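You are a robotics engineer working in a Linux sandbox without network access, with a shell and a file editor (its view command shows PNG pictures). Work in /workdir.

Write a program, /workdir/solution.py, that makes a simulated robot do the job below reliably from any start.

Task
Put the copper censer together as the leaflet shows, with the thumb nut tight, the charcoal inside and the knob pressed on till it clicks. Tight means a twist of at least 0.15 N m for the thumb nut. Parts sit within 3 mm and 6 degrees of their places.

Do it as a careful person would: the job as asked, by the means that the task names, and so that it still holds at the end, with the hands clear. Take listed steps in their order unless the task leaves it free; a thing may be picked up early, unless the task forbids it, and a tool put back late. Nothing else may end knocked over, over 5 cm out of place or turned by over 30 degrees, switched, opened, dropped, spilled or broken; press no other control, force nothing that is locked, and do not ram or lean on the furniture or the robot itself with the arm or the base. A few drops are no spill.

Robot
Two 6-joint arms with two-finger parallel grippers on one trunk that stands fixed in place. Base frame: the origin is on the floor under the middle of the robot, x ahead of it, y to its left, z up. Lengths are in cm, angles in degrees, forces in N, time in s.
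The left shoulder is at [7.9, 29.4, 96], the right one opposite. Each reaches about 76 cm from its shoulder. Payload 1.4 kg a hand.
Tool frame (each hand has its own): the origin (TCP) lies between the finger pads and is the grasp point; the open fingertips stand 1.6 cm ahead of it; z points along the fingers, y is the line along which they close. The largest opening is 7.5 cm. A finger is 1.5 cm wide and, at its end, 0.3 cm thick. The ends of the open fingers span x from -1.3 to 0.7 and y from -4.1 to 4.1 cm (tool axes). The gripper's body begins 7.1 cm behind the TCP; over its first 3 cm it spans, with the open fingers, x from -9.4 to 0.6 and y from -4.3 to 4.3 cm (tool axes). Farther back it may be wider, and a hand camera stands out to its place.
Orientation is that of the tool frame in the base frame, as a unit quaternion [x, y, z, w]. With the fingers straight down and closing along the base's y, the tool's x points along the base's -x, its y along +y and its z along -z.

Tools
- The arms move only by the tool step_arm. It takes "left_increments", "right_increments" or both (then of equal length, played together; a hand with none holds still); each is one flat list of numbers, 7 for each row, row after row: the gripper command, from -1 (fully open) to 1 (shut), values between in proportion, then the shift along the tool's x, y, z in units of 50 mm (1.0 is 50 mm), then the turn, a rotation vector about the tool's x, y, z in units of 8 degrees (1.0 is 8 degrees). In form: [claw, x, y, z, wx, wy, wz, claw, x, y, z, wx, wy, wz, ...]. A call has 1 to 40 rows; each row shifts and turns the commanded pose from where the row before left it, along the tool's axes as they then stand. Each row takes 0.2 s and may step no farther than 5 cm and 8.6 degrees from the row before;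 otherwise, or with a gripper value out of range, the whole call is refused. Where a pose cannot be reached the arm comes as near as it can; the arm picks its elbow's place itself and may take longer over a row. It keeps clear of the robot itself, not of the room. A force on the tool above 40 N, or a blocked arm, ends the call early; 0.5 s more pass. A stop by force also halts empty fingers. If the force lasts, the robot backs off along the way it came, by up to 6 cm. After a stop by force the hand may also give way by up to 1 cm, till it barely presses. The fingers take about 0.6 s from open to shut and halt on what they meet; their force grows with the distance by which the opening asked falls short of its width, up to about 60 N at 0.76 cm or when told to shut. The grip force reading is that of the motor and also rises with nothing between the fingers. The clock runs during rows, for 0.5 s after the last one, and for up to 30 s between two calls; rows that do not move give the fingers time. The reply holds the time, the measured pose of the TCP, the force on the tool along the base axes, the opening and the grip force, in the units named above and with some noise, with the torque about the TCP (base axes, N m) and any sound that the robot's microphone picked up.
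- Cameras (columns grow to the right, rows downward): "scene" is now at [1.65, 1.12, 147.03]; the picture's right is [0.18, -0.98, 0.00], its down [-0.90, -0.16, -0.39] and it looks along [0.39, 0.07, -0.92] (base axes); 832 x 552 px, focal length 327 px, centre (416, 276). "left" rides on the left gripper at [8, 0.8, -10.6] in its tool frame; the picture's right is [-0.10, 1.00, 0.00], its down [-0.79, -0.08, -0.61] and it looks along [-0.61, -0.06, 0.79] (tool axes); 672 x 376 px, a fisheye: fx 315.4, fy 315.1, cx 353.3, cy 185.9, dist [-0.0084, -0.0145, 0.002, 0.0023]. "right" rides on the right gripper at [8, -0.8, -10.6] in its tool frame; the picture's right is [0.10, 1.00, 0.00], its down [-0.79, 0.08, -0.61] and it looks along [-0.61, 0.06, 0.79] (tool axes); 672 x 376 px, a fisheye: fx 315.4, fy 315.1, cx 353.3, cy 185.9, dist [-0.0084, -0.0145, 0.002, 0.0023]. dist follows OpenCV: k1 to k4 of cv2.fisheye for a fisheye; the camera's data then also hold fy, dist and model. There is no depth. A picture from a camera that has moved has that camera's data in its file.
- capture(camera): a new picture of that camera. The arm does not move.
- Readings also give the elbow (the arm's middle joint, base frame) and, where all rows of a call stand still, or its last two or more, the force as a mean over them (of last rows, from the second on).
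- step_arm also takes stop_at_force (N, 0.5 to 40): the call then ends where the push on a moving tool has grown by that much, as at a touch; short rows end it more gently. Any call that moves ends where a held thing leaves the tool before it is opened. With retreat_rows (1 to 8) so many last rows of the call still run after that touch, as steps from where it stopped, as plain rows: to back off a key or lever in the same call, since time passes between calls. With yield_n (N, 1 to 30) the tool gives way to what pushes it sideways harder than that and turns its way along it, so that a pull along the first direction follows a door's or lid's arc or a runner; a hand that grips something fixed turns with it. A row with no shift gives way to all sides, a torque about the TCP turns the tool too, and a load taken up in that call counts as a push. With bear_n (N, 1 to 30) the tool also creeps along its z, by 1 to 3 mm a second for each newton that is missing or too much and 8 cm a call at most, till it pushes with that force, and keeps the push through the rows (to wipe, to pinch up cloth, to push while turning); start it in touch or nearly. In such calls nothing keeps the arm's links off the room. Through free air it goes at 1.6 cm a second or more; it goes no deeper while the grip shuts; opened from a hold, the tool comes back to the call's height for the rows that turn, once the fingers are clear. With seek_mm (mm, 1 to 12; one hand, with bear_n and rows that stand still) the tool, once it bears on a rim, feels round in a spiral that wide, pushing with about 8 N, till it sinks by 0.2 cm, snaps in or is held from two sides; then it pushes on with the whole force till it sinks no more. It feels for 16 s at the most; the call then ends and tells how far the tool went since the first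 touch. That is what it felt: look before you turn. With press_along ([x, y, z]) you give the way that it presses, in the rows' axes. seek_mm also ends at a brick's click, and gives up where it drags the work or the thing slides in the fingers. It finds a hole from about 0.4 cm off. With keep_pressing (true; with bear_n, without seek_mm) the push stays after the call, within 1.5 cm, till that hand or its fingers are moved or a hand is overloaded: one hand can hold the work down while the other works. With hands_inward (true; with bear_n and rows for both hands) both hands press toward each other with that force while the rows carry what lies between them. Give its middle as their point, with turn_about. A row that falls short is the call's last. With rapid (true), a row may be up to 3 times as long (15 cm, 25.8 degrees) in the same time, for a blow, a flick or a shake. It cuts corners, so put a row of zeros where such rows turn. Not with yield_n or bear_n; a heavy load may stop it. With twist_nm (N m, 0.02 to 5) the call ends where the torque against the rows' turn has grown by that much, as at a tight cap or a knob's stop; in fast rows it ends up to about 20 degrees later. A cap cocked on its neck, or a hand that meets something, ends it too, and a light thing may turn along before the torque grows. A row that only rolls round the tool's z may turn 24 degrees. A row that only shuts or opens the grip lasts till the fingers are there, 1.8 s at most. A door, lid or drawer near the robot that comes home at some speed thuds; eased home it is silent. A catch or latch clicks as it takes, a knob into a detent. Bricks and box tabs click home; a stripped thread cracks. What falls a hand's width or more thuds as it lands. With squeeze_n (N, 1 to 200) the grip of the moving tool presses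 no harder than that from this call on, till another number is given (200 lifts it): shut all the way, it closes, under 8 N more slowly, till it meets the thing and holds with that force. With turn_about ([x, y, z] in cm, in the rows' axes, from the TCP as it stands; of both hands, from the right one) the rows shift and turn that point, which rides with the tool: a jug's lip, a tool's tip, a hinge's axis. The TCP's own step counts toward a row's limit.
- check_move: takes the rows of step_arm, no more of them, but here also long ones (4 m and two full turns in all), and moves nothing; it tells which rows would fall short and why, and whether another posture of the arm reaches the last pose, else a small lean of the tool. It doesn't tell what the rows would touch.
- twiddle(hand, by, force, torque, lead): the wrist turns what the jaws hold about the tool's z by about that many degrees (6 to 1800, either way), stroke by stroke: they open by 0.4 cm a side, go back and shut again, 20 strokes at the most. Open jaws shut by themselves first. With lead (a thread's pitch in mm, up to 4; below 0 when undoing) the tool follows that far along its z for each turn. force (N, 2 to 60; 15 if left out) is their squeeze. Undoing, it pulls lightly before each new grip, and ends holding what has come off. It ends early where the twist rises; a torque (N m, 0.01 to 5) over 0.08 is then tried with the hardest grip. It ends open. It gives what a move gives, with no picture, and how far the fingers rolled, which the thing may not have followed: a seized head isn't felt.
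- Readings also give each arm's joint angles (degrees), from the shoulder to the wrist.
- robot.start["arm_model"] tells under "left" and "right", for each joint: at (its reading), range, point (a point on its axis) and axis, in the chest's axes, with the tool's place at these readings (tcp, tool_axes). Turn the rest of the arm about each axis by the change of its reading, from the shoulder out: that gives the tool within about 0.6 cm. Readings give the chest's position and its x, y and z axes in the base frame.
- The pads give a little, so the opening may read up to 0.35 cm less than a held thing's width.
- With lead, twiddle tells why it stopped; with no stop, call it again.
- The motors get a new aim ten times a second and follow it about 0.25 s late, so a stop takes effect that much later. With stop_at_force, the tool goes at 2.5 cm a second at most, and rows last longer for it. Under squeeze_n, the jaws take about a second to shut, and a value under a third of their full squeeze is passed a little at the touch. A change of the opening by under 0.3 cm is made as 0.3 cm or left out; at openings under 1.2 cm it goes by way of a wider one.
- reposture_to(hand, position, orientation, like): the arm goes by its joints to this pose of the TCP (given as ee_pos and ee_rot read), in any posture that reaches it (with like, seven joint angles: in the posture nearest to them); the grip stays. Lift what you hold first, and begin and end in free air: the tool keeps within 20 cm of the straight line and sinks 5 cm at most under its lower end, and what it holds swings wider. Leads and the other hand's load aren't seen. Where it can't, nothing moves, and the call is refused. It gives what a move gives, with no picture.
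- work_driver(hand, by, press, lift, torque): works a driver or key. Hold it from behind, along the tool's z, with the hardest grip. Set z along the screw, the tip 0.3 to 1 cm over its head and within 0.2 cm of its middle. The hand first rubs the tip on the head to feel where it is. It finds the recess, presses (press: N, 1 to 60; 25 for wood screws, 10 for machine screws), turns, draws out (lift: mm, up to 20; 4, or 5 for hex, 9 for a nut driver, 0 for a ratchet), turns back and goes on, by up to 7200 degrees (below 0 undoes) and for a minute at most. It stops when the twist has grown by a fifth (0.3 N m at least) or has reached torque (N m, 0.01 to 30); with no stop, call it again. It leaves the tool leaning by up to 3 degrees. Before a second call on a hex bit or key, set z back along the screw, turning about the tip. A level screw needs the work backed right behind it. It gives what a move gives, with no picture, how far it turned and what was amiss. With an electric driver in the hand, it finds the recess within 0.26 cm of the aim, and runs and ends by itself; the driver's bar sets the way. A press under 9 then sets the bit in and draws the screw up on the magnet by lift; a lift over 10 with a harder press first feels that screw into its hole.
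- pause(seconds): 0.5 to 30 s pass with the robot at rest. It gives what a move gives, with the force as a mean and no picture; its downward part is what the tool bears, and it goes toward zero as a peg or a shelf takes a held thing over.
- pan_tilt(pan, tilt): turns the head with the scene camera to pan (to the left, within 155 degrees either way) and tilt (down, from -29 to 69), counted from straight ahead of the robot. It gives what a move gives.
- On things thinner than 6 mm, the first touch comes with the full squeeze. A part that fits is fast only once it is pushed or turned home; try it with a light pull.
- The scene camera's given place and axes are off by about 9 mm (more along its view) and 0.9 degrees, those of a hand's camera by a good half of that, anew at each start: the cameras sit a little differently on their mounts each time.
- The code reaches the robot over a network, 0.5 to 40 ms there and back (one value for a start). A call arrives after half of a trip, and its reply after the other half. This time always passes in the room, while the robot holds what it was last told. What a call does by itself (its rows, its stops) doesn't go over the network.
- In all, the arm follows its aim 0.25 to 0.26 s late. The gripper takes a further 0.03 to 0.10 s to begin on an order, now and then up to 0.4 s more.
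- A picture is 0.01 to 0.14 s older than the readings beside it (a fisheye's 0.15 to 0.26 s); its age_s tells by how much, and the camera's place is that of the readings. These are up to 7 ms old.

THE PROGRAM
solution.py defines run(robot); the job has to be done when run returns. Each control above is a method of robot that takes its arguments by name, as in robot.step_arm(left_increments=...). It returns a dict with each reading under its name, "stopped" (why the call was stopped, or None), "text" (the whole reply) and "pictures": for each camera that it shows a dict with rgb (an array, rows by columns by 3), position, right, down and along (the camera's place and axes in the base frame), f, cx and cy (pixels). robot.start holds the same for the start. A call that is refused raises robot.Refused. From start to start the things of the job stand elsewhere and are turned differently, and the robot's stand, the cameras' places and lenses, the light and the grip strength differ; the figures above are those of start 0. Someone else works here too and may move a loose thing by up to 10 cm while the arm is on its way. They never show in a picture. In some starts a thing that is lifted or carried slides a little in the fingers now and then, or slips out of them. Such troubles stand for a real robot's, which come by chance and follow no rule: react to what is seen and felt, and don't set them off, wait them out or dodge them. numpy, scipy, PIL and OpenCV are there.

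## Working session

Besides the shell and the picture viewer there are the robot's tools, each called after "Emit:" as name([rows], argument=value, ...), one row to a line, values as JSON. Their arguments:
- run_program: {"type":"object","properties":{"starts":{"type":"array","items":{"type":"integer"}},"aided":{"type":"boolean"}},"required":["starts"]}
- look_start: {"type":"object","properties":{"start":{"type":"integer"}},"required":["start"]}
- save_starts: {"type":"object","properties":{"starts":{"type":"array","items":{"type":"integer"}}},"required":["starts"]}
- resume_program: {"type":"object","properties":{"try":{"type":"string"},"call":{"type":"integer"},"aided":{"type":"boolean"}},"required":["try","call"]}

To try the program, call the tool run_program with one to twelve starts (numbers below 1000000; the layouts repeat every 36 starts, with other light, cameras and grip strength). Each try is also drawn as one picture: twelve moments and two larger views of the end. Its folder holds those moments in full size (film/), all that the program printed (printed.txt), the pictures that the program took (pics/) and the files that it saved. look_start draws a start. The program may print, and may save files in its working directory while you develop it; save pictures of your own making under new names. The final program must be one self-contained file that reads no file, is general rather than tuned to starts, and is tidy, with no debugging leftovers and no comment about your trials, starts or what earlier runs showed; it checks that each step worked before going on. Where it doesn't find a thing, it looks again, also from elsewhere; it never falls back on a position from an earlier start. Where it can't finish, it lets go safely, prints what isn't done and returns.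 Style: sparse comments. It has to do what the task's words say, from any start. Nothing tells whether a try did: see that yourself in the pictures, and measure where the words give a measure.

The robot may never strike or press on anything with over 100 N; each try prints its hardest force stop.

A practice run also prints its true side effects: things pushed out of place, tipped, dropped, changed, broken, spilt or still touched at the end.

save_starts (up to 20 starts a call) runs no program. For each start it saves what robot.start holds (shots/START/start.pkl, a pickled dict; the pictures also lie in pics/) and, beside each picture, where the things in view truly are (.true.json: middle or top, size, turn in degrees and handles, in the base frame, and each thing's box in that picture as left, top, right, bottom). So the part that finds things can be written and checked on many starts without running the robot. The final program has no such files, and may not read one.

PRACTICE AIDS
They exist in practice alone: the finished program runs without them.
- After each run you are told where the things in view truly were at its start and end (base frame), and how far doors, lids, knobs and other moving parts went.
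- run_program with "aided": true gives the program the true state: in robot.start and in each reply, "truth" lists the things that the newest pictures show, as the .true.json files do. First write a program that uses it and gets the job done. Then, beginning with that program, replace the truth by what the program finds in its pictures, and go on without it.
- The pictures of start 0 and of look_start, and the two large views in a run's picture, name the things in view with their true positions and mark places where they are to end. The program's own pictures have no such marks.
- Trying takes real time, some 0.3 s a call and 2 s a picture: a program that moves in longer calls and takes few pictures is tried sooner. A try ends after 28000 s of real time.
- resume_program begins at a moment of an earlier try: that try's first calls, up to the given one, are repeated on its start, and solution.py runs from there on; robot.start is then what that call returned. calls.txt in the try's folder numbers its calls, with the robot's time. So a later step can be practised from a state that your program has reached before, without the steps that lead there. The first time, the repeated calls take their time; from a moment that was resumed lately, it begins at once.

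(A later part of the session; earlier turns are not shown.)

```bash
cd /workdir; kill -- -$(cat /tmp/bash_jobs.1000/8b0b5477de7f/pid); sleep 1; python3 final.py; python3 dev/lint.py; cp solution.py final_v3.py; diff final_v2.py final_v3.py; awk 'length>120' solution.py | wc -l
```

```text
2178 lines; longest 120
undefined names set()
self attrs undefined set()
unused set()
caught unused locals {'z', 'base'}
unused consts set()
839a840,842
> LEAFLET_WIDTH, LEAFLET_SLOPE = 42, 0.42
> 
> 
856a860,864
> def before_leaflet(points, leaflet):
>     """How far points lie in front of the leaflet's plane."""
>     return (points - [leaflet[0], 0, TABLE]) @ unit(np.array([-1, 0, LEAFLET_SLOPE]))
> 
> 
859,860c867,870
<     if leaflet is not None and point[0] > leaflet[0] and leaflet[1] - 5 < point[1] < leaflet[2] + 5:
<         return True
---
>     if leaflet is not None:
>         near, far = before_leaflet(np.array([cam.at, point]), leaflet)
>         if far < -0.5 and leaflet[1] < cam.at[1] + (point[1] - cam.at[1]) * near / (near - far) < leaflet[2]:
>             return True
908a919,923
> def is_paper(cam, uv):
>     colour = sample(cv2.blur(cam.rgb, (3, 3)), uv) / cam.grey
>     return (colour.min(-1) > 1.05) & (colour[..., 1] > 1.13)
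> 
> 
917,919c932
<     colour = sample(cv2.blur(cam.rgb, (3, 3)), uv) / cam.grey
<     paper = (colour.min(2) > 1.05) & (colour[..., 1] > 1.13) & (xs > front + 15)[:, None]
<     rows = np.flatnonzero(paper.sum(1) > 40)
---
>     rows = xs[(is_paper(cam, uv).sum(1) > 40) & (xs > front + 15)]
922,923c935,939
<     span = ys[paper[rows[0]:rows[0] + 6].mean(0) > 0.5]
<     return front, (low, high), (xs[rows[0]] - 1.0, np.median(span) - 24, np.median(span) + 24)
---
>     ys, heights = np.arange(-50, 50, 0.5), np.arange(2, 12, 0.5)[:, None]
>     sheet = np.stack(np.broadcast_arrays(rows[0] + LEAFLET_SLOPE * heights, ys, TABLE + heights), -1)
>     cover = np.convolve(is_paper(cam, cam.project(sheet)).mean(0), np.ones(2 * LEAFLET_WIDTH + 1), 'same')
>     middle, half = ys[cover > cover.max() - 0.5].mean(), LEAFLET_WIDTH / 2 + 1
>     return front, (low, high), (rows[0] - 1.0, middle - half, middle + half)
1177,1178c1193
<     gaps = [np.where((c[..., 1] > leaflet[1]) & (c[..., 1] < leaflet[2]),
<                      0.92 * (leaflet[0] - c[..., 0]) + 0.39 * (c[..., 2] - TABLE), 99),
---
>     gaps = [np.max([before_leaflet(c, leaflet), leaflet[1] - c[..., 1], c[..., 1] - leaflet[2]], 0),
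0
```

Emit:
run_program(starts=[364,368,369,370,371,372,373,374,375,376,377,378])

```text
start 364: the program ran to its end; ended at 969 s after 516 calls; force stops 0; side effects: none; picture: runs/053_start364/film.png
truly, at the start (base frame, cm): onyx censer foot middle [54.3, 2.7, 78.7], turned 172.0 degrees; turned stem middle [38.9, 24.7, 76.0], turned 72.0 degrees; brass ash dish middle [42.4, 13.0, 74.6], turned -45.0 degrees; copper bowl middle [52.1, 31.0, 76.5], turned -42.0 degrees; iron fire pan middle [36.9, -12.9, 75.6], turned -149.0 degrees; charcoal disc middle [37.8, 2.9, 74.6], turned -87.0 degrees; pierced lid middle [48.9, -14.8, 77.2], turned 85.0 degrees; thumb nut middle [58.0, -29.7, 74.7], turned 32.0 degrees; wooden knob middle [51.3, 13.8, 75.2], turned -55.0 degrees; leaflet middle [72.7, 0.0, 87.3], turned -88.0 degrees
truly, at the end (base frame, cm): onyx censer foot middle [41.0, 2.4, 78.7], turned -51.0 degrees; copper bowl middle [41.0, 2.4, 83.2], turned 90.0 degrees; iron fire pan middle [41.0, 2.3, 84.1], turned -133.0 degrees; charcoal disc middle [41.0, 2.3, 85.8], turned -81.0 degrees; pierced lid middle [41.0, 2.4, 88.3], turned 108.0 degrees; wooden knob middle [41.0, 2.4, 91.9], turned -75.0 degrees
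The censer is put together.

start 368: the program ran to its end; ended at 932 s after 499 calls; force stops 0; side effects: none; picture: runs/053_start368/film.png
truly, at the start (base frame, cm): onyx censer foot middle [51.3, -1.2, 78.7], turned -175.0 degrees; turned stem middle [30.9, -11.2, 76.0], turned -48.0 degrees; brass ash dish middle [33.9, 10.5, 74.6], turned -70.0 degrees; copper bowl middle [50.9, 16.7, 76.5], turned -59.0 degrees; iron fire pan middle [38.1, -0.5, 75.6], turned 131.0 degrees; charcoal disc middle [32.0, -32.1, 74.6], turned 46.0 degrees; pierced lid middle [44.7, -26.1, 77.2], turned 169.0 degrees; thumb nut middle [32.3, -20.2, 74.7], turned 64.0 degrees; wooden knob middle [46.5, -16.9, 75.2], turned -45.0 degrees; leaflet middle [69.5, -5.9, 87.3], turned -90.0 degrees
truly, at the end (base frame, cm): onyx censer foot middle [39.7, -1.5, 78.7], turned -44.0 degrees; turned stem middle [39.6, -1.4, 78.4], turned 94.0 degrees; copper bowl middle [39.6, -1.5, 83.2], turned 36.0 degrees; iron fire pan middle [39.7, -1.6, 84.1], turned 137.0 degrees; charcoal disc middle [39.6, -1.6, 85.8], turned 117.0 degrees; pierced lid middle [39.7, -1.5, 88.3], turned -156.0 degrees; thumb nut middle [39.7, -1.5, 83.2], turned 167.0 degrees; wooden knob middle [39.7, -1.5, 91.9], turned -23.0 degrees
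The censer is put together.

start 369: the program ran to its end; ended at 998 s after 528 calls; force stops 0; side effects: none; picture: runs/053_start369/film.png
truly, at the start (base frame, cm): onyx censer foot middle [49.9, 10.2, 78.7], turned -91.0 degrees; turned stem middle [46.6, -2.2, 76.0], turned -91.0 degrees; brass ash dish middle [36.4, 3.0, 74.6], turned -36.0 degrees; copper bowl middle [38.0, 23.1, 76.5], turned 170.0 degrees; iron fire pan middle [27.9, -20.5, 75.6], turned 130.0 degrees; charcoal disc middle [33.1, -7.7, 74.6], turned 91.0 degrees; pierced lid middle [48.0, -23.1, 77.2], turned 159.0 degrees; thumb nut middle [29.0, -0.9, 74.7], turned 51.0 degrees; wooden knob middle [37.2, 13.3, 75.2], turned -41.0 degrees; leaflet middle [68.7, -2.4, 87.3], turned -87.0 degrees
truly, at the end (base frame, cm): onyx censer foot middle [47.5, 7.9, 78.7], turned 77.0 degrees; turned stem middle [47.5, 7.9, 78.4], turned 88.0 degrees; copper bowl middle [47.4, 7.9, 83.2], turned -73.0 degrees; iron fire pan middle [47.4, 7.8, 84.1], turned 170.0 degrees; charcoal disc middle [47.3, 7.8, 85.8], turned 117.0 degrees; pierced lid middle [47.5, 7.8, 88.3], turned -157.0 degrees; wooden knob middle [47.5, 7.8, 91.9], turned -41.0 degrees
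The censer is put together.

start 370: the program ran to its end; ended at 976 s after 534 calls; force stops 0; side effects: none; picture: runs/053_start370/film.png
truly, at the start (base frame, cm): onyx censer foot middle [46.2, -14.4, 78.7], turned -93.0 degrees; turned stem middle [43.5, 7.4, 76.0], turned 87.0 degrees; brass ash dish middle [45.4, 20.5, 74.6], turned 41.0 degrees; copper bowl middle [60.2, 17.1, 76.5], turned 40.0 degrees; iron fire pan middle [55.3, -26.6, 75.6], turned -98.0 degrees; charcoal disc middle [52.9, -37.2, 74.6], turned -119.0 degrees; pierced lid middle [59.2, -0.2, 77.2], turned -85.0 degrees; thumb nut middle [45.0, -29.0, 74.7], turned -25.0 degrees; wooden knob middle [48.7, -0.6, 75.2], turned -148.0 degrees
truly, at the end (base frame, cm): onyx censer foot middle [45.8, -14.0, 78.7], turned 23.0 degrees; turned stem middle [45.8, -14.0, 78.4], turned 179.0 degrees; brass ash dish middle [45.8, -14.0, 81.0], turned 119.0 degrees; copper bowl middle [45.8, -14.1, 83.2], turned 106.0 degrees; iron fire pan middle [45.8, -14.1, 84.1], turned -80.0 degrees; pierced lid middle [45.8, -14.1, 88.3], turned -78.0 degrees; thumb nut middle [45.8, -14.0, 83.2], turned 69.0 degrees; wooden knob middle [45.8, -14.1, 91.9], turned -160.0 degrees
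Looking again: the ash dish slipped out of the fingers.
The censer is put together.

start 371: the program ran to its end; ended at 1083 s after 610 calls; force stops 0; side effects: none; picture: runs/053_start371/film.png
truly, at the start (base frame, cm): onyx censer foot middle [53.3, 6.6, 78.7], turned -128.0 degrees; turned stem middle [38.9, 7.2, 76.0], turned 59.0 degrees; brass ash dish middle [41.9, 26.1, 74.6], turned 163.0 degrees; copper bowl middle [56.6, 23.0, 76.5], turned 78.0 degrees; iron fire pan middle [52.5, -11.2, 75.6], turned -97.0 degrees; charcoal disc middle [40.2, -17.4, 74.6], turned 37.0 degrees; pierced lid middle [65.3, -25.0, 77.2], turned -91.0 degrees; thumb nut middle [49.3, -33.9, 74.7], turned -109.0 degrees; wooden knob middle [39.4, -1.0, 75.2], turned 77.0 degrees
truly, at the end (base frame, cm): onyx censer foot middle [43.4, -5.7, 78.7], turned -42.0 degrees; turned stem middle [43.4, -5.7, 78.4], turned 147.0 degrees; brass ash dish middle [43.4, -5.7, 81.0], turned -122.0 degrees; copper bowl middle [43.4, -5.6, 83.2], turned 138.0 degrees; iron fire pan middle [43.4, -5.6, 84.1], turned -90.0 degrees; pierced lid middle [43.3, -5.5, 88.3], turned -66.0 degrees; thumb nut middle [43.4, -5.7, 83.2], turned -9.0 degrees; wooden knob middle [43.3, -5.5, 91.9], turned 70.0 degrees
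Looking again: the ash dish is not where it was.
The censer is put together.

start 372: the program ran to its end; ended at 990 s after 529 calls; force stops 0; side effects: none; picture: runs/053_start372/film.png
truly, at the start (base frame, cm): onyx censer foot middle [54.4, 3.5, 78.7], turned -171.0 degrees; turned stem middle [55.0, 19.2, 76.0], turned 9.0 degrees; brass ash dish middle [40.0, 19.6, 74.6], turned -54.0 degrees; copper bowl middle [61.3, 30.7, 76.5], turned -152.0 degrees; iron fire pan middle [37.6, -15.2, 75.6], turned 75.0 degrees; charcoal disc middle [42.7, -21.6, 74.6], turned 87.0 degrees; pierced lid middle [54.0, -15.6, 77.2], turned -175.0 degrees; thumb nut middle [35.0, -7.8, 74.7], turned -95.0 degrees; wooden knob middle [51.5, 14.1, 75.2], turned 69.0 degrees; leaflet middle [73.7, 1.0, 87.3], turned -89.0 degrees
truly, at the end (base frame, cm): onyx censer foot middle [39.5, 6.6, 78.7], turned -50.0 degrees; turned stem middle [39.5, 6.6, 78.4], turned 110.0 degrees; copper bowl middle [39.5, 6.6, 83.2], turned -64.0 degrees; iron fire pan middle [39.6, 6.6, 84.1], turned 97.0 degrees; charcoal disc middle [39.5, 6.7, 85.8], turned 121.0 degrees; pierced lid middle [39.5, 6.7, 88.3], turned -146.0 degrees; wooden knob middle [39.5, 6.7, 91.9], turned 54.0 degrees
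Looking again: the ash dish slipped out of the fingers.
Looking again: the thumb nut is not where it was.
Looking again: the thumb nut slipped out of the fingers.
The censer is put together.

start 373: the program ran to its end; ended at 964 s after 499 calls; force stops 0; side effects: none; picture: runs/053_start373/film.png
truly, at the start (base frame, cm): onyx censer foot middle [48.5, 12.6, 78.7], turned -169.0 degrees; turned stem middle [40.7, 1.6, 76.0], turned 36.0 degrees; brass ash dish middle [35.8, 19.0, 74.6], turned -98.0 degrees; copper bowl middle [47.6, 27.3, 76.5], turned 77.0 degrees; iron fire pan middle [39.8, -23.5, 75.6], turned 108.0 degrees; charcoal disc middle [57.1, -2.3, 74.6], turned 3.0 degrees; pierced lid middle [53.4, -11.4, 77.2], turned 171.0 degrees; thumb nut middle [34.7, -4.1, 74.7], turned 26.0 degrees; wooden knob middle [57.1, 22.3, 75.2], turned 19.0 degrees
truly, at the end (base frame, cm): onyx censer foot middle [41.6, 10.5, 78.7], turned -8.0 degrees; copper bowl middle [41.6, 10.5, 83.2], turned -142.0 degrees; iron fire pan middle [41.6, 10.5, 84.1], turned 145.0 degrees; charcoal disc middle [41.6, 10.5, 85.8], turned 49.0 degrees; pierced lid middle [41.7, 10.6, 88.3], turned -163.0 degrees; wooden knob middle [41.7, 10.6, 91.9], turned -1.0 degrees
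The censer is put together.

start 374: the program ran to its end; ended at 1043 s after 555 calls; force stops 0; side effects: none; picture: runs/053_start374/film.png
truly, at the start (base frame, cm): onyx censer foot middle [50.2, 6.7, 78.7], turned -98.0 degrees; turned stem middle [35.8, 22.9, 76.0], turned 13.0 degrees; brass ash dish middle [36.8, 1.7, 74.6], turned -157.0 degrees; copper bowl middle [46.1, 26.7, 76.5], turned -21.0 degrees; iron fire pan middle [64.1, -20.2, 75.6], turned 33.0 degrees; charcoal disc middle [35.3, -15.9, 74.6], turned -50.0 degrees; pierced lid middle [45.7, -19.2, 77.2], turned 95.0 degrees; thumb nut middle [51.9, -7.4, 74.7], turned -47.0 degrees; wooden knob middle [37.1, 13.4, 75.2], turned 58.0 degrees; leaflet middle [68.4, 16.5, 87.3], turned -92.0 degrees
truly, at the end (base frame, cm): onyx censer foot middle [37.1, -1.6, 78.7], turned -7.0 degrees; copper bowl middle [37.1, -1.6, 83.2], turned 46.0 degrees; iron fire pan middle [36.9, -1.7, 84.1], turned 25.0 degrees; charcoal disc middle [37.0, -1.7, 85.8], turned -9.0 degrees; pierced lid middle [37.1, -1.6, 88.3], turned 122.0 degrees; wooden knob middle [37.0, -1.6, 91.9], turned 40.0 degrees
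Looking again: the stem is not where it was.
The censer is put together.

start 375: the program ran to its end; ended at 972 s after 542 calls; force stops 0; side effects: none; picture: runs/053_start375/film.png
truly, at the start (base frame, cm): onyx censer foot middle [50.3, 1.1, 78.7], turned -95.0 degrees; turned stem middle [56.2, 32.4, 76.0], turned 10.0 degrees; brass ash dish middle [35.2, 15.0, 74.6], turned 116.0 degrees; copper bowl middle [47.8, 23.2, 76.5], turned -175.0 degrees; iron fire pan middle [39.8, -27.8, 75.6], turned -38.0 degrees; charcoal disc middle [49.4, -14.7, 74.6], turned -8.0 degrees; pierced lid middle [64.2, -30.5, 77.2], turned -69.0 degrees; thumb nut middle [55.5, 12.9, 74.7], turned 93.0 degrees; wooden knob middle [39.5, 23.3, 75.2], turned 100.0 degrees
truly, at the end (base frame, cm): onyx censer foot middle [42.3, 4.6, 78.7], turned 14.0 degrees; turned stem middle [42.3, 4.6, 78.4], turned 84.0 degrees; copper bowl middle [42.3, 4.6, 83.2], turned -97.0 degrees; iron fire pan middle [42.3, 4.6, 84.1], turned 4.0 degrees; charcoal disc middle [42.3, 4.5, 85.8], turned 15.0 degrees; pierced lid middle [42.3, 4.7, 88.3], turned -25.0 degrees; wooden knob middle [42.3, 4.7, 91.9], turned 77.0 degrees
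The censer is put together.

start 376: the program ran to its end; ended at 1025 s after 569 calls; force stops 0; side effects: none; picture: runs/053_start376/film.png
truly, at the start (base frame, cm): onyx censer foot middle [59.1, -6.9, 78.7], turned 6.0 degrees; turned stem middle [41.9, 2.5, 76.0], turned -1.0 degrees; brass ash dish middle [39.7, 16.2, 74.6], turned 74.0 degrees; copper bowl middle [51.7, 6.9, 76.5], turned 17.0 degrees; iron fire pan middle [43.6, -8.0, 75.6], turned 50.0 degrees; charcoal disc middle [40.4, -29.2, 74.6], turned -14.0 degrees; pierced lid middle [62.1, -23.4, 77.2], turned 1.0 degrees; thumb nut middle [51.3, -20.6, 74.7], turned 174.0 degrees; wooden knob middle [57.4, 20.2, 75.2], turned -90.0 degrees
truly, at the end (base frame, cm): onyx censer foot middle [42.7, -8.8, 78.7], turned 124.0 degrees; turned stem middle [42.8, -8.8, 78.4], turned 96.0 degrees; brass ash dish middle [42.7, -8.9, 81.0], turned 161.0 degrees; copper bowl middle [42.7, -8.9, 83.2], turned 101.0 degrees; pierced lid middle [42.8, -8.9, 88.3], turned 24.0 degrees; wooden knob middle [42.8, -8.9, 91.9], turned -131.0 degrees
Looking again: the bowl is not where it was.
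The censer is put together.

start 377: the program ran to its end; ended at 1001 s after 556 calls; force stops 0; side effects: none; picture: runs/053_start377/film.png
truly, at the start (base frame, cm): onyx censer foot middle [51.2, -1.7, 78.7], turned 1.0 degrees; turned stem middle [55.5, 18.2, 76.0], turned 128.0 degrees; brass ash dish middle [37.8, 8.6, 74.6], turned -134.0 degrees; copper bowl middle [31.1, 26.1, 76.5], turned 119.0 degrees; iron fire pan middle [38.8, -15.0, 75.6], turned -48.0 degrees; charcoal disc middle [34.6, -22.6, 74.6], turned 86.0 degrees; pierced lid middle [52.2, -15.6, 77.2], turned -77.0 degrees; thumb nut middle [31.5, -10.2, 74.7], turned 25.0 degrees; wooden knob middle [45.3, 17.1, 75.2], turned -35.0 degrees; leaflet middle [69.7, 7.4, 87.3], turned -89.0 degrees
truly, at the end (base frame, cm): onyx censer foot middle [40.2, 0.0, 78.7], turned 177.0 degrees; copper bowl middle [40.2, 0.0, 83.2], turned -110.0 degrees; iron fire pan middle [40.2, 0.0, 84.1], turned -33.0 degrees; charcoal disc middle [40.2, 0.1, 85.8], turned 114.0 degrees; pierced lid middle [40.3, 0.1, 88.3], turned -53.0 degrees; wooden knob middle [40.3, 0.1, 91.9], turned -57.0 degrees
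The censer is put together.

start 378: the program ran to its end; ended at 1153 s after 636 calls; force stops 0; side effects: none; picture: runs/053_start378/film.png
truly, at the start (base frame, cm): onyx censer foot middle [50.5, 9.8, 78.7], turned 6.0 degrees; turned stem middle [50.8, 30.3, 76.0], turned 57.0 degrees; brass ash dish middle [36.8, 5.2, 74.6], turned 91.0 degrees; copper bowl middle [39.8, 28.2, 76.5], turned 172.0 degrees; iron fire pan middle [56.2, -23.2, 75.6], turned -93.0 degrees; charcoal disc middle [34.0, -2.4, 74.6], turned 9.0 degrees; pierced lid middle [50.2, -9.2, 77.2], turned 152.0 degrees; thumb nut middle [38.1, -14.9, 74.7], turned 92.0 degrees; wooden knob middle [36.2, 19.1, 75.2], turned 39.0 degrees; leaflet middle [69.2, 6.0, 87.3], turned -90.0 degrees
truly, at the end (base frame, cm): onyx censer foot middle [48.1, 5.5, 78.7], turned 160.0 degrees; turned stem middle [48.0, 5.5, 78.4], turned -174.0 degrees; copper bowl middle [48.0, 5.5, 83.2], turned -60.0 degrees; iron fire pan middle [48.1, 5.7, 84.1], turned -61.0 degrees; charcoal disc middle [48.0, 5.7, 85.8], turned 28.0 degrees; pierced lid middle [48.1, 5.5, 88.3], turned 164.0 degrees; wooden knob middle [48.1, 5.5, 91.9], turned 29.0 degrees
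Looking again: the foot slipped out of the fingers.
Looking again: stopped in row 1 (left hand): the held thing left the tool; the commanded pose is now the measured one.
The censer is put together.
```

```bash
cd /workdir; cat dev/t59.py; ls runs/053_start370; ls runs/053_start370/pics | tail -30 | tr '\n' ' '; tail -25 runs/053_start370/calls.txt | cut -c1-220
```

```text
import sys,glob,cv2,numpy as np
rows=[]
for d,a,b in eval(sys.argv[1]):
    fs=sorted((f for f in glob.glob(f'/workdir/runs/{d}/pics/*.png') if 'scene' not in f),key=lambda f:int(f.split('/')[-1].split('_')[0]))
    tiles=[]
    for f in fs[a:b]:
        im=cv2.imread(f)[::-1,::-1][130:376,200:440]; im=(255*(im/255)**.6).astype(np.uint8).copy()
        cv2.putText(im,d[-3:]+' '+f.split('/')[-1][:3],(3,14),0,.5,(0,255,255),1); tiles.append(im)
    rows+=[np.hstack(tiles[i:i+8]) for i in range(0,len(tiles),8)]
cv2.imwrite('/workdir/pics/m1.png',np.vstack(rows))
calls.txt
film
film.png
pics
printed.txt
solution.py
516_right.json 516_right.png 519_right.json 519_right.png 522_right.json 522_right.png 527_right.json 527_right.png 530_right.json 530_right.png 533_right.json 533_right.png 539_right.json 539_right.png 546_right.json 546_right.png 550_right.json 550_right.png 553_right.json 553_right.png 556_right.json 556_right.png 561_right.json 561_right.png 565_right.json 565_right.png 568_right.json 568_right.png 574_right.json 574_right.png 510 936.9 s pause
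511 936.9 s capture
512 942.0 s step_arm
513 943.0 s pause
514 944.0 s pause
515 944.0 s capture
516 946.4 s step_arm
517 947.4 s pause
518 947.4 s capture
519 949.9 s step_arm
520 952.1 s step_arm
521 954.2 s step_arm
522 956.5 s step_arm
523 957.5 s pause
524 957.5 s capture
525 959.7 s step_arm
526 961.0 s step_arm
527 962.1 s step_arm
528 964.0 s step_arm
529 965.1 s step_arm
530 966.7 s step_arm
531 968.8 s step_arm
532 969.7 s step_arm
533 971.0 s step_arm
534 976.0 s step_arm
```

View /workdir/runs/053_start376/film.png

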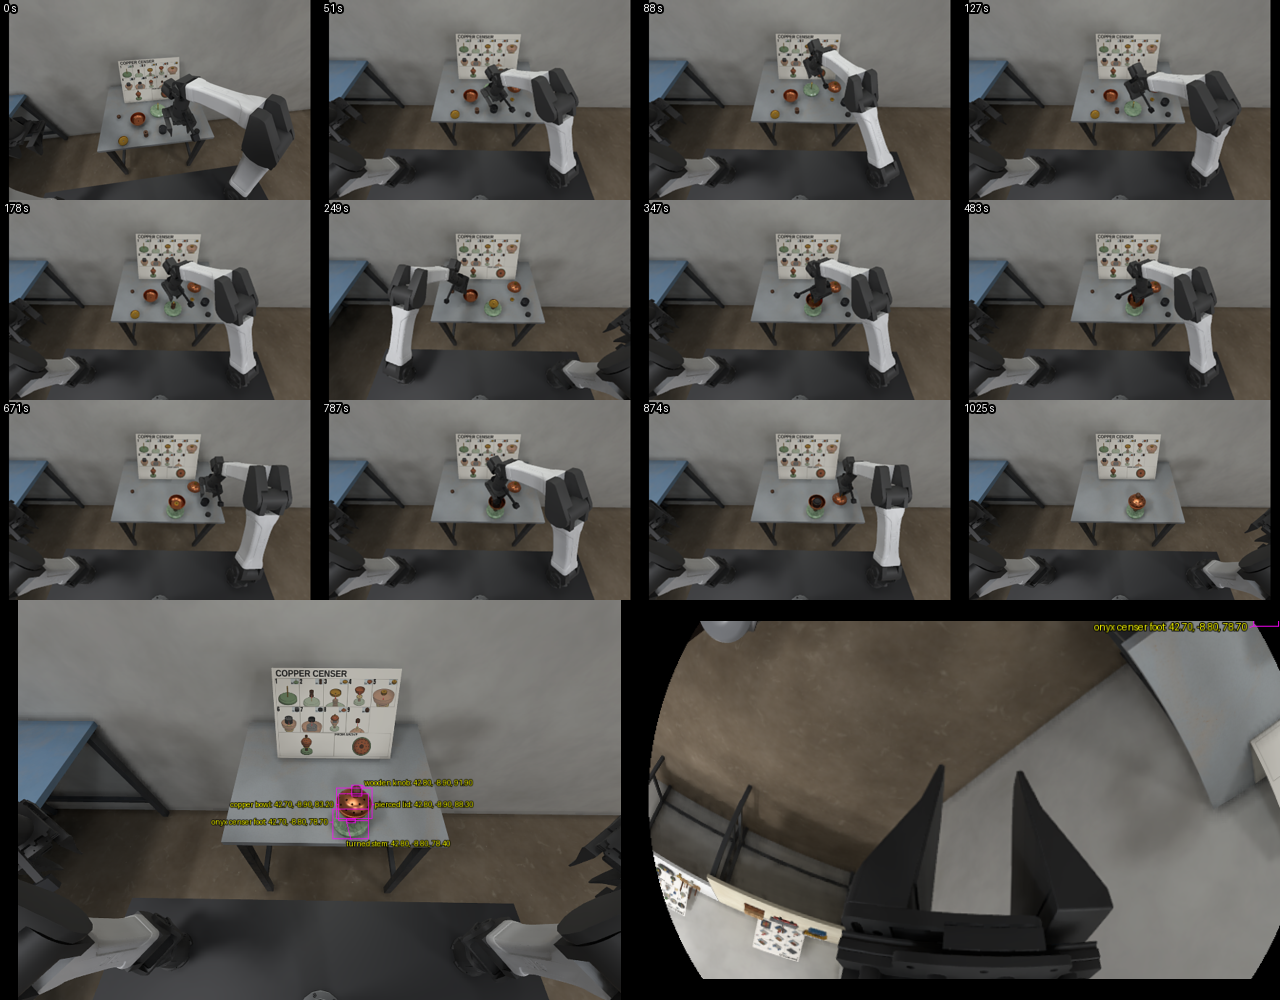

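```bash
cd /workdir; python3 dev/t59.py "[('053_start370',-26,-10),('053_start371',-30,-14),('053_start376',-30,-14)]"
```

```text
(no output)
```

View /workdir/pics/m1.png

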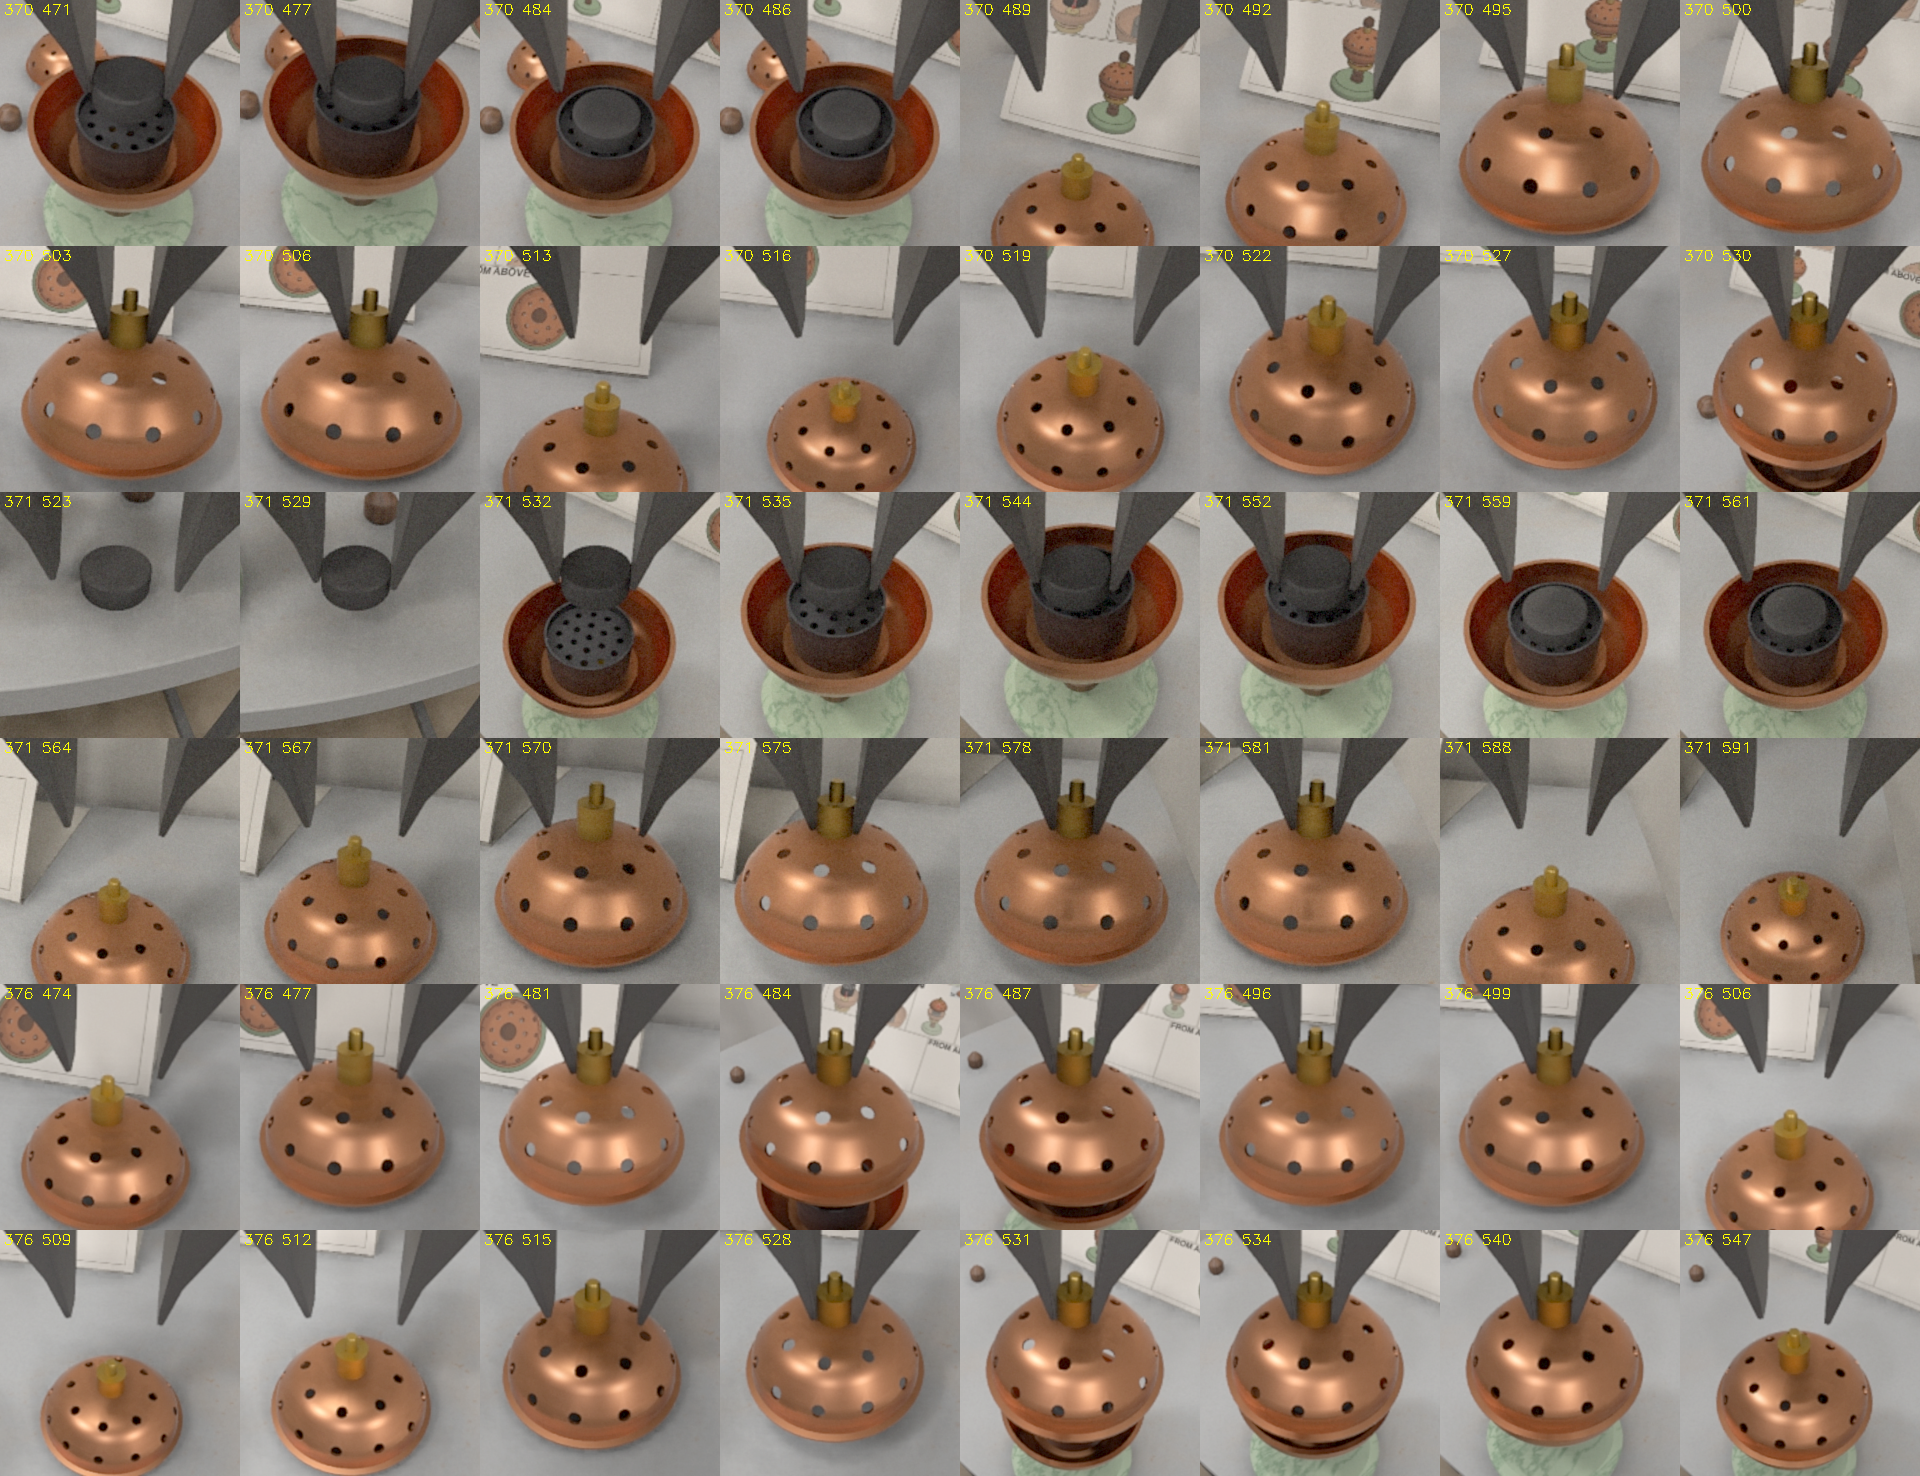

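```bash
cd /workdir; cat > dev/t67.py <<'EOF'
import sys,glob,cv2,numpy as np
tiles=[]
def tile(f,d):
    im=cv2.imread(f)[::-1,::-1][130:376,200:440]; im=(255*(im/255)**.6).astype(np.uint8).copy()
    cv2.putText(im,d[-3:]+' '+f.split('/')[-1][:3],(3,14),0,.5,(0,255,255),1); return im
def pics(d): return sorted((f for f in glob.glob(f'/workdir/runs/{d}/pics/*.png') if 'scene' not in f),key=lambda f:int(f.split('/')[-1].split('_')[0]))
for d,a,b in eval(sys.argv[1]):
    tiles+=[tile(f,d) for f in pics(d)[a:b]]
for d in sys.argv[2:]:
    calls=[l.split() for l in open(f'/workdir/runs/{d}/calls.txt')]
    caps=[int(c[0]) for c in calls if c[-1]=='capture']; fs=[f for f in sorted(glob.glob(f'/workdir/runs/{d}/pics/*.png'),key=lambda f:int(f.split('/')[-1].split('_')[0])) if '/000_' not in f]
    # the strokes on the nut show as the stretch with the longest gaps between pictures
    n=np.array([int(f.split('/')[-1].split('_')[0]) for f in fs]); gaps=np.diff(n)
    big=np.convolve(gaps>=8,np.ones(7),'same'); k=np.flatnonzero(big==big.max())[-1]
    while k<len(gaps) and gaps[k]>=8: k+=1
    tiles+=[tile(f,d) for f in fs[k-1:k+7:2]]
while len(tiles)%8: tiles.append(0*tiles[0])
cv2.imwrite('/workdir/pics/m1.png',np.vstack([np.hstack(tiles[i:i+8]) for i in range(0,len(tiles),8)]))
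EOF
python3 dev/t67.py "[('053_start376',-38,-30)]" 053_start{364,369,372,373,374,375,376,377,378}
```

```text
(no output)
```

View /workdir/pics/m1.png

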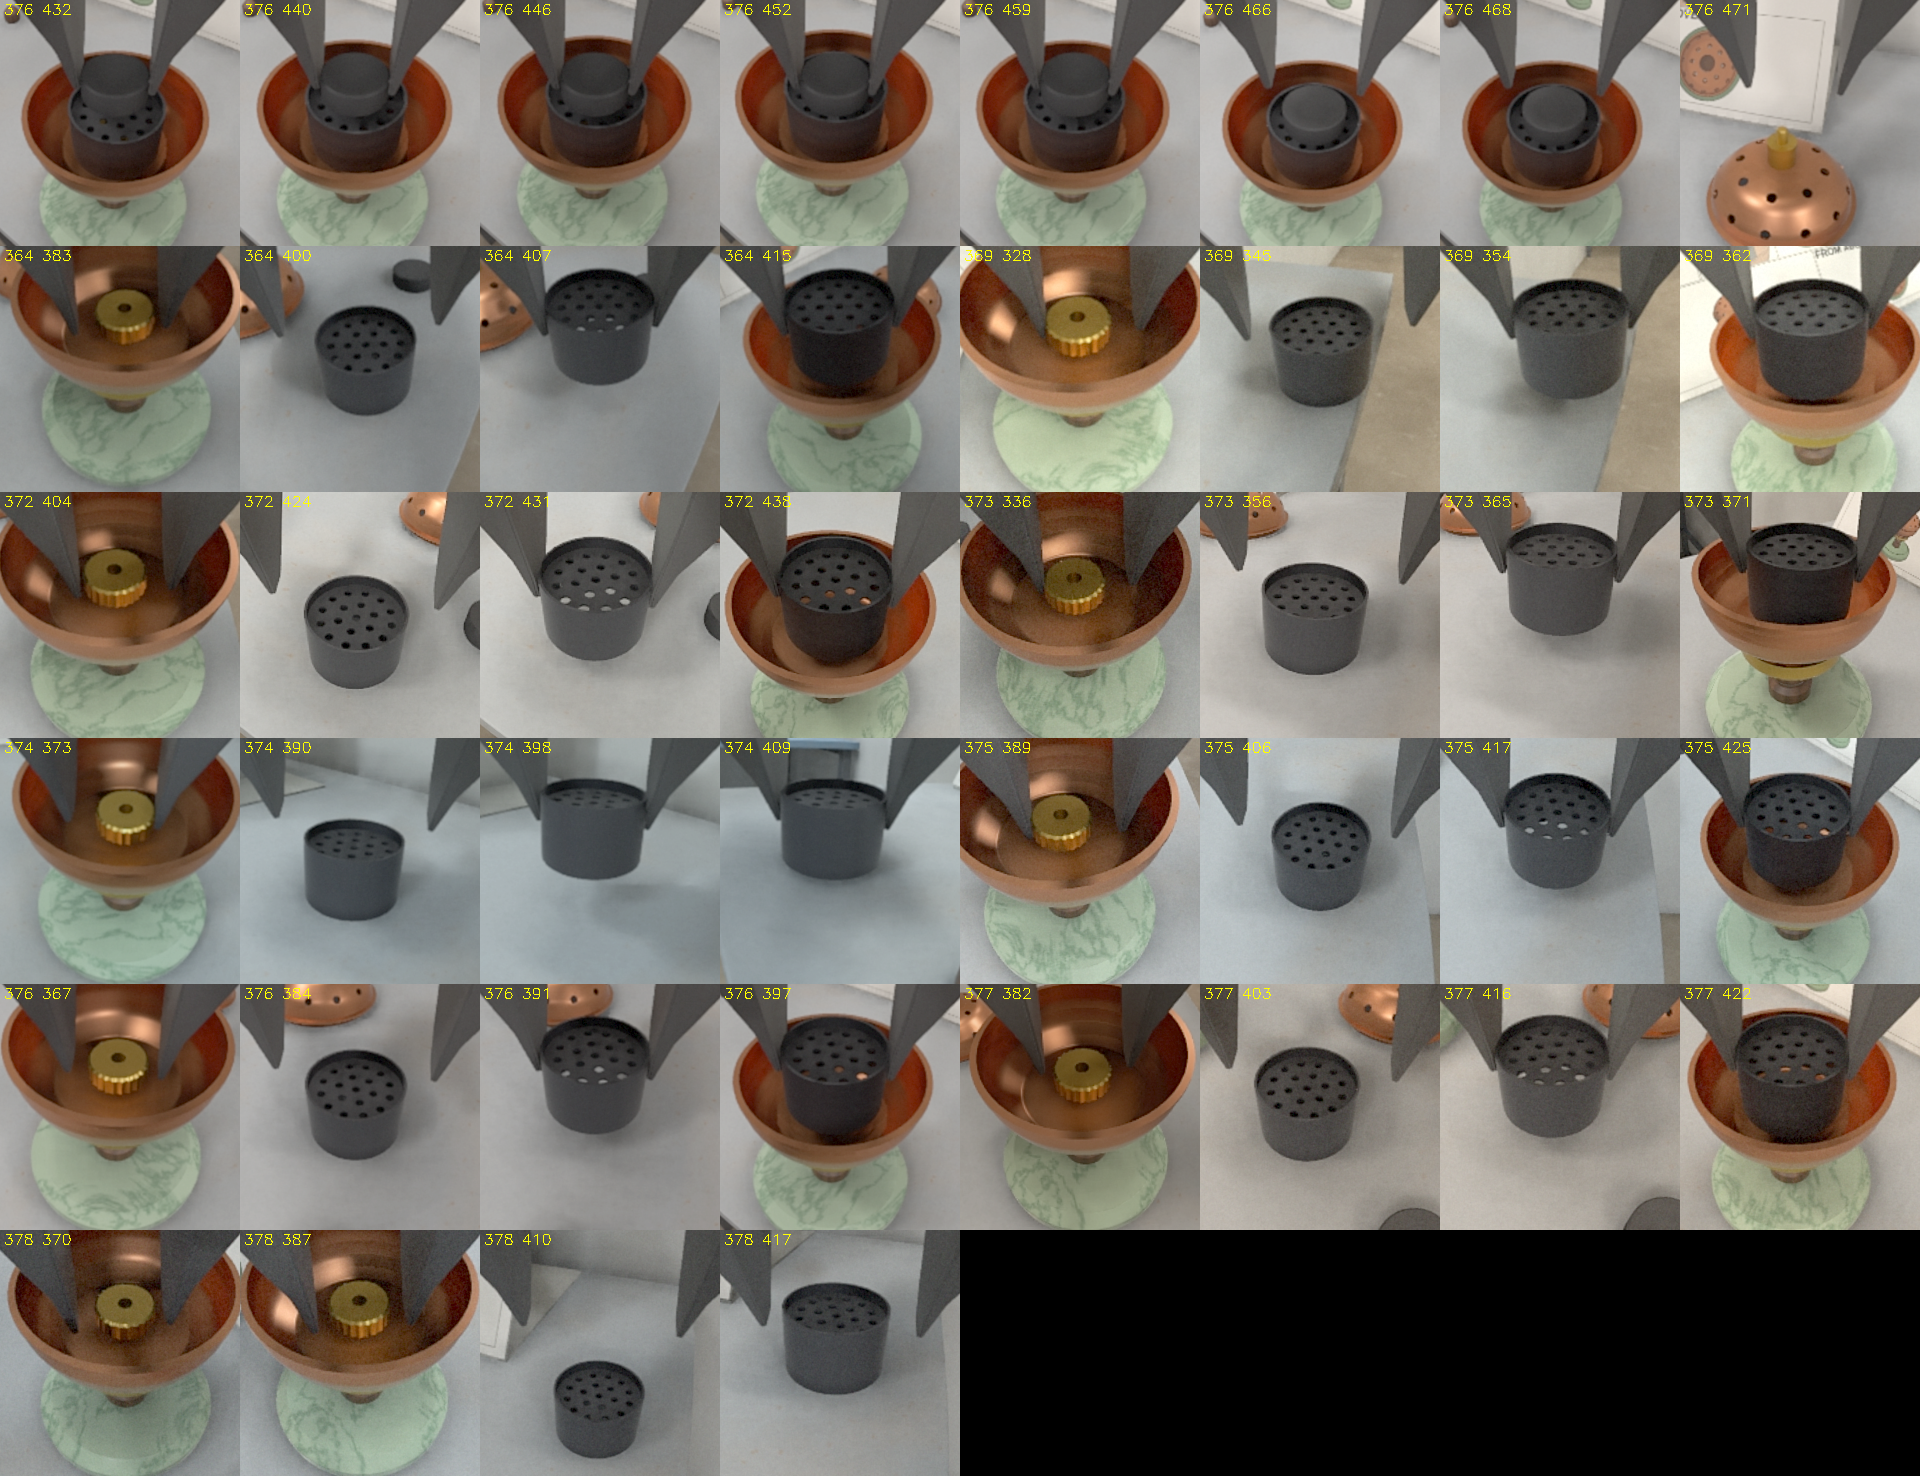

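```bash
cd /workdir; cat build.sh; cat dev/x3.py; echo ------; cat dev/x2.py; cat runs/052_start364/printed.txt; sed -n 195,225p runs/052_start364/calls.txt; ls runs/052_start364/pics/*.png | sed -n 55,85p | xargs -n1 basename | tr '\n' ' '
```

```text
#!/bin/bash
cd /workdir/dev
cat head.py motion.py vision.py shapes.py seats.py sight.py fingers.py survey.py bench.py plan.py hands.py right.py task.py dbg.py $@ > ../solution.py
python3 -c "import ast;ast.parse(open('/workdir/solution.py').read())"

_run = run
def run(robot):
    try: _run(robot)
    finally: savelog()
------

def run(robot):
    try: run1(robot)
    finally: savelog()
def run1(robot):
    L = Link(robot); l, r = L.arms
    def park(a):
        p = np.array([20, a.side*50, 100.]); a.follow(a.sweep(a.ik(p, attitude(a.heading(p), 15))))
    park(l); park(r)
    L.call('pan_tilt', pan=0, tilt=57)
    T = {k: np.array(t['centre']) for k, t in truth(L.call('capture', camera='scene')).items()}
    T.pop('leaflet', 0)
    rng = np.random.default_rng(int(T['foot'][0]*10))
    for a in (l, r):
        def view(p, yaw, lean):
            p = np.array(p, float)
            for ln in range(int(lean), 46, 5):
                q = a.ik(p, attitude(a.heading(p)+yaw, ln)); q2 = a.ik(np.r_[p[:2], max(p[2], 90)], attitude(a.heading(p)+yaw, ln))
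                if q is not None and q2 is not None: break
            else: return
            path = []
            if a.p[2] < 89.5: path += a.line(np.r_[a.p[:2], 90], a.R, 2.0) or []
            path += a.sweep(q2, q=path[-1] if path else None)
            if p[2] < 90: path += a.line(p, a.fk(q)[1], 2.0, q2)
            a.follow(path, settle=2); L.call('capture', camera=a.name)
        view([30, a.side*14, 96], 0, 10)
        for w in (0, 3.0, 7.5):
            a.grip(w, rows=5); L.call('capture', camera=a.name)
        for yaw, lean, z in ((0, 15, 88), (0, 0, 88), (50, 0, 88), (-50, 0, 88), (0, 30, 95), (0, 40, 88)):
            view([38, 0, z], yaw, lean)
        for n, p in T.items():
            if p[1]*a.side < 0 and n != 'foot': continue
            d = unit(p[:2]-a.base); lean = rng.choice([10, 25, 40])
            c = p[:2]-(d*4 if n in ('foot', 'bowl', 'lid') else 0)
            near = min(np.linalg.norm(T[k][:2]-(c-d*s)) for k in ('foot', 'bowl', 'lid') if k != n and k in T for s in (0, 13))
            view([*c, 86.5 if near < 10 or n == 'foot' else 83 if n in ('bowl', 'lid') else 81], 0, lean)
        a.go(np.r_[a.p[:2], 90]); park(a)
    L.call('capture', camera='scene')
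Looking again: the thumb nut is not where it was.
Looking again: the thumb nut is not where it was.
Looking again: the thumb nut is not where it was.
Looking again: the thumb nut is not where it was.
Looking again: the thumb nut is not where it was.
Looking again: the thumb nut is not where it was.
Looking again: the thumb nut is not where it was.
Looking again: the thumb nut is not where it was.
Looking again: the thumb nut is not where it was.
Stopped: the thumb nut is not where it was.
Not done: screw the thumb nut on tight; stand the fire pan in the bowl; lay the charcoal on the pan; put the lid on; press the knob on.
195 309.6 s step_arm
196 311.1 s step_arm
197 312.2 s step_arm
198 314.2 s step_arm
199 318.5 s step_arm
200 319.5 s pan_tilt
201 319.5 s capture
202 321.0 s pan_tilt
203 321.0 s capture
204 328.7 s step_arm
205 329.7 s pause
206 330.8 s pause
207 330.8 s capture
208 361.3 s step_arm
209 368.6 s step_arm
210 369.6 s pause
211 369.6 s capture
212 371.0 s step_arm
213 372.4 s step_arm
214 373.5 s step_arm
215 375.0 s step_arm
216 380.5 s step_arm
217 381.6 s pan_tilt
218 381.6 s capture
219 383.1 s pan_tilt
220 383.2 s capture
221 389.5 s step_arm
222 390.5 s pause
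223 390.6 s capture
224 397.1 s step_arm
225 403.3 s step_arm
257_left.png 262_right.png 267_left.png 273_right.png 278_left.png 283_right.png 286_right.png 294_scene.png 296_scene.png 299_left.png 307_scene.png 309_scene.png 312_left.png 316_right.png 321_left.png 325_right.png 329_left.png 334_right.png 337_right.png 345_scene.png 347_scene.png 350_left.png 355_right.png 362_scene.png 364_scene.png 367_left.png 371_right.png 375_left.png 381_right.png 385_left.png 389_right.png 
```

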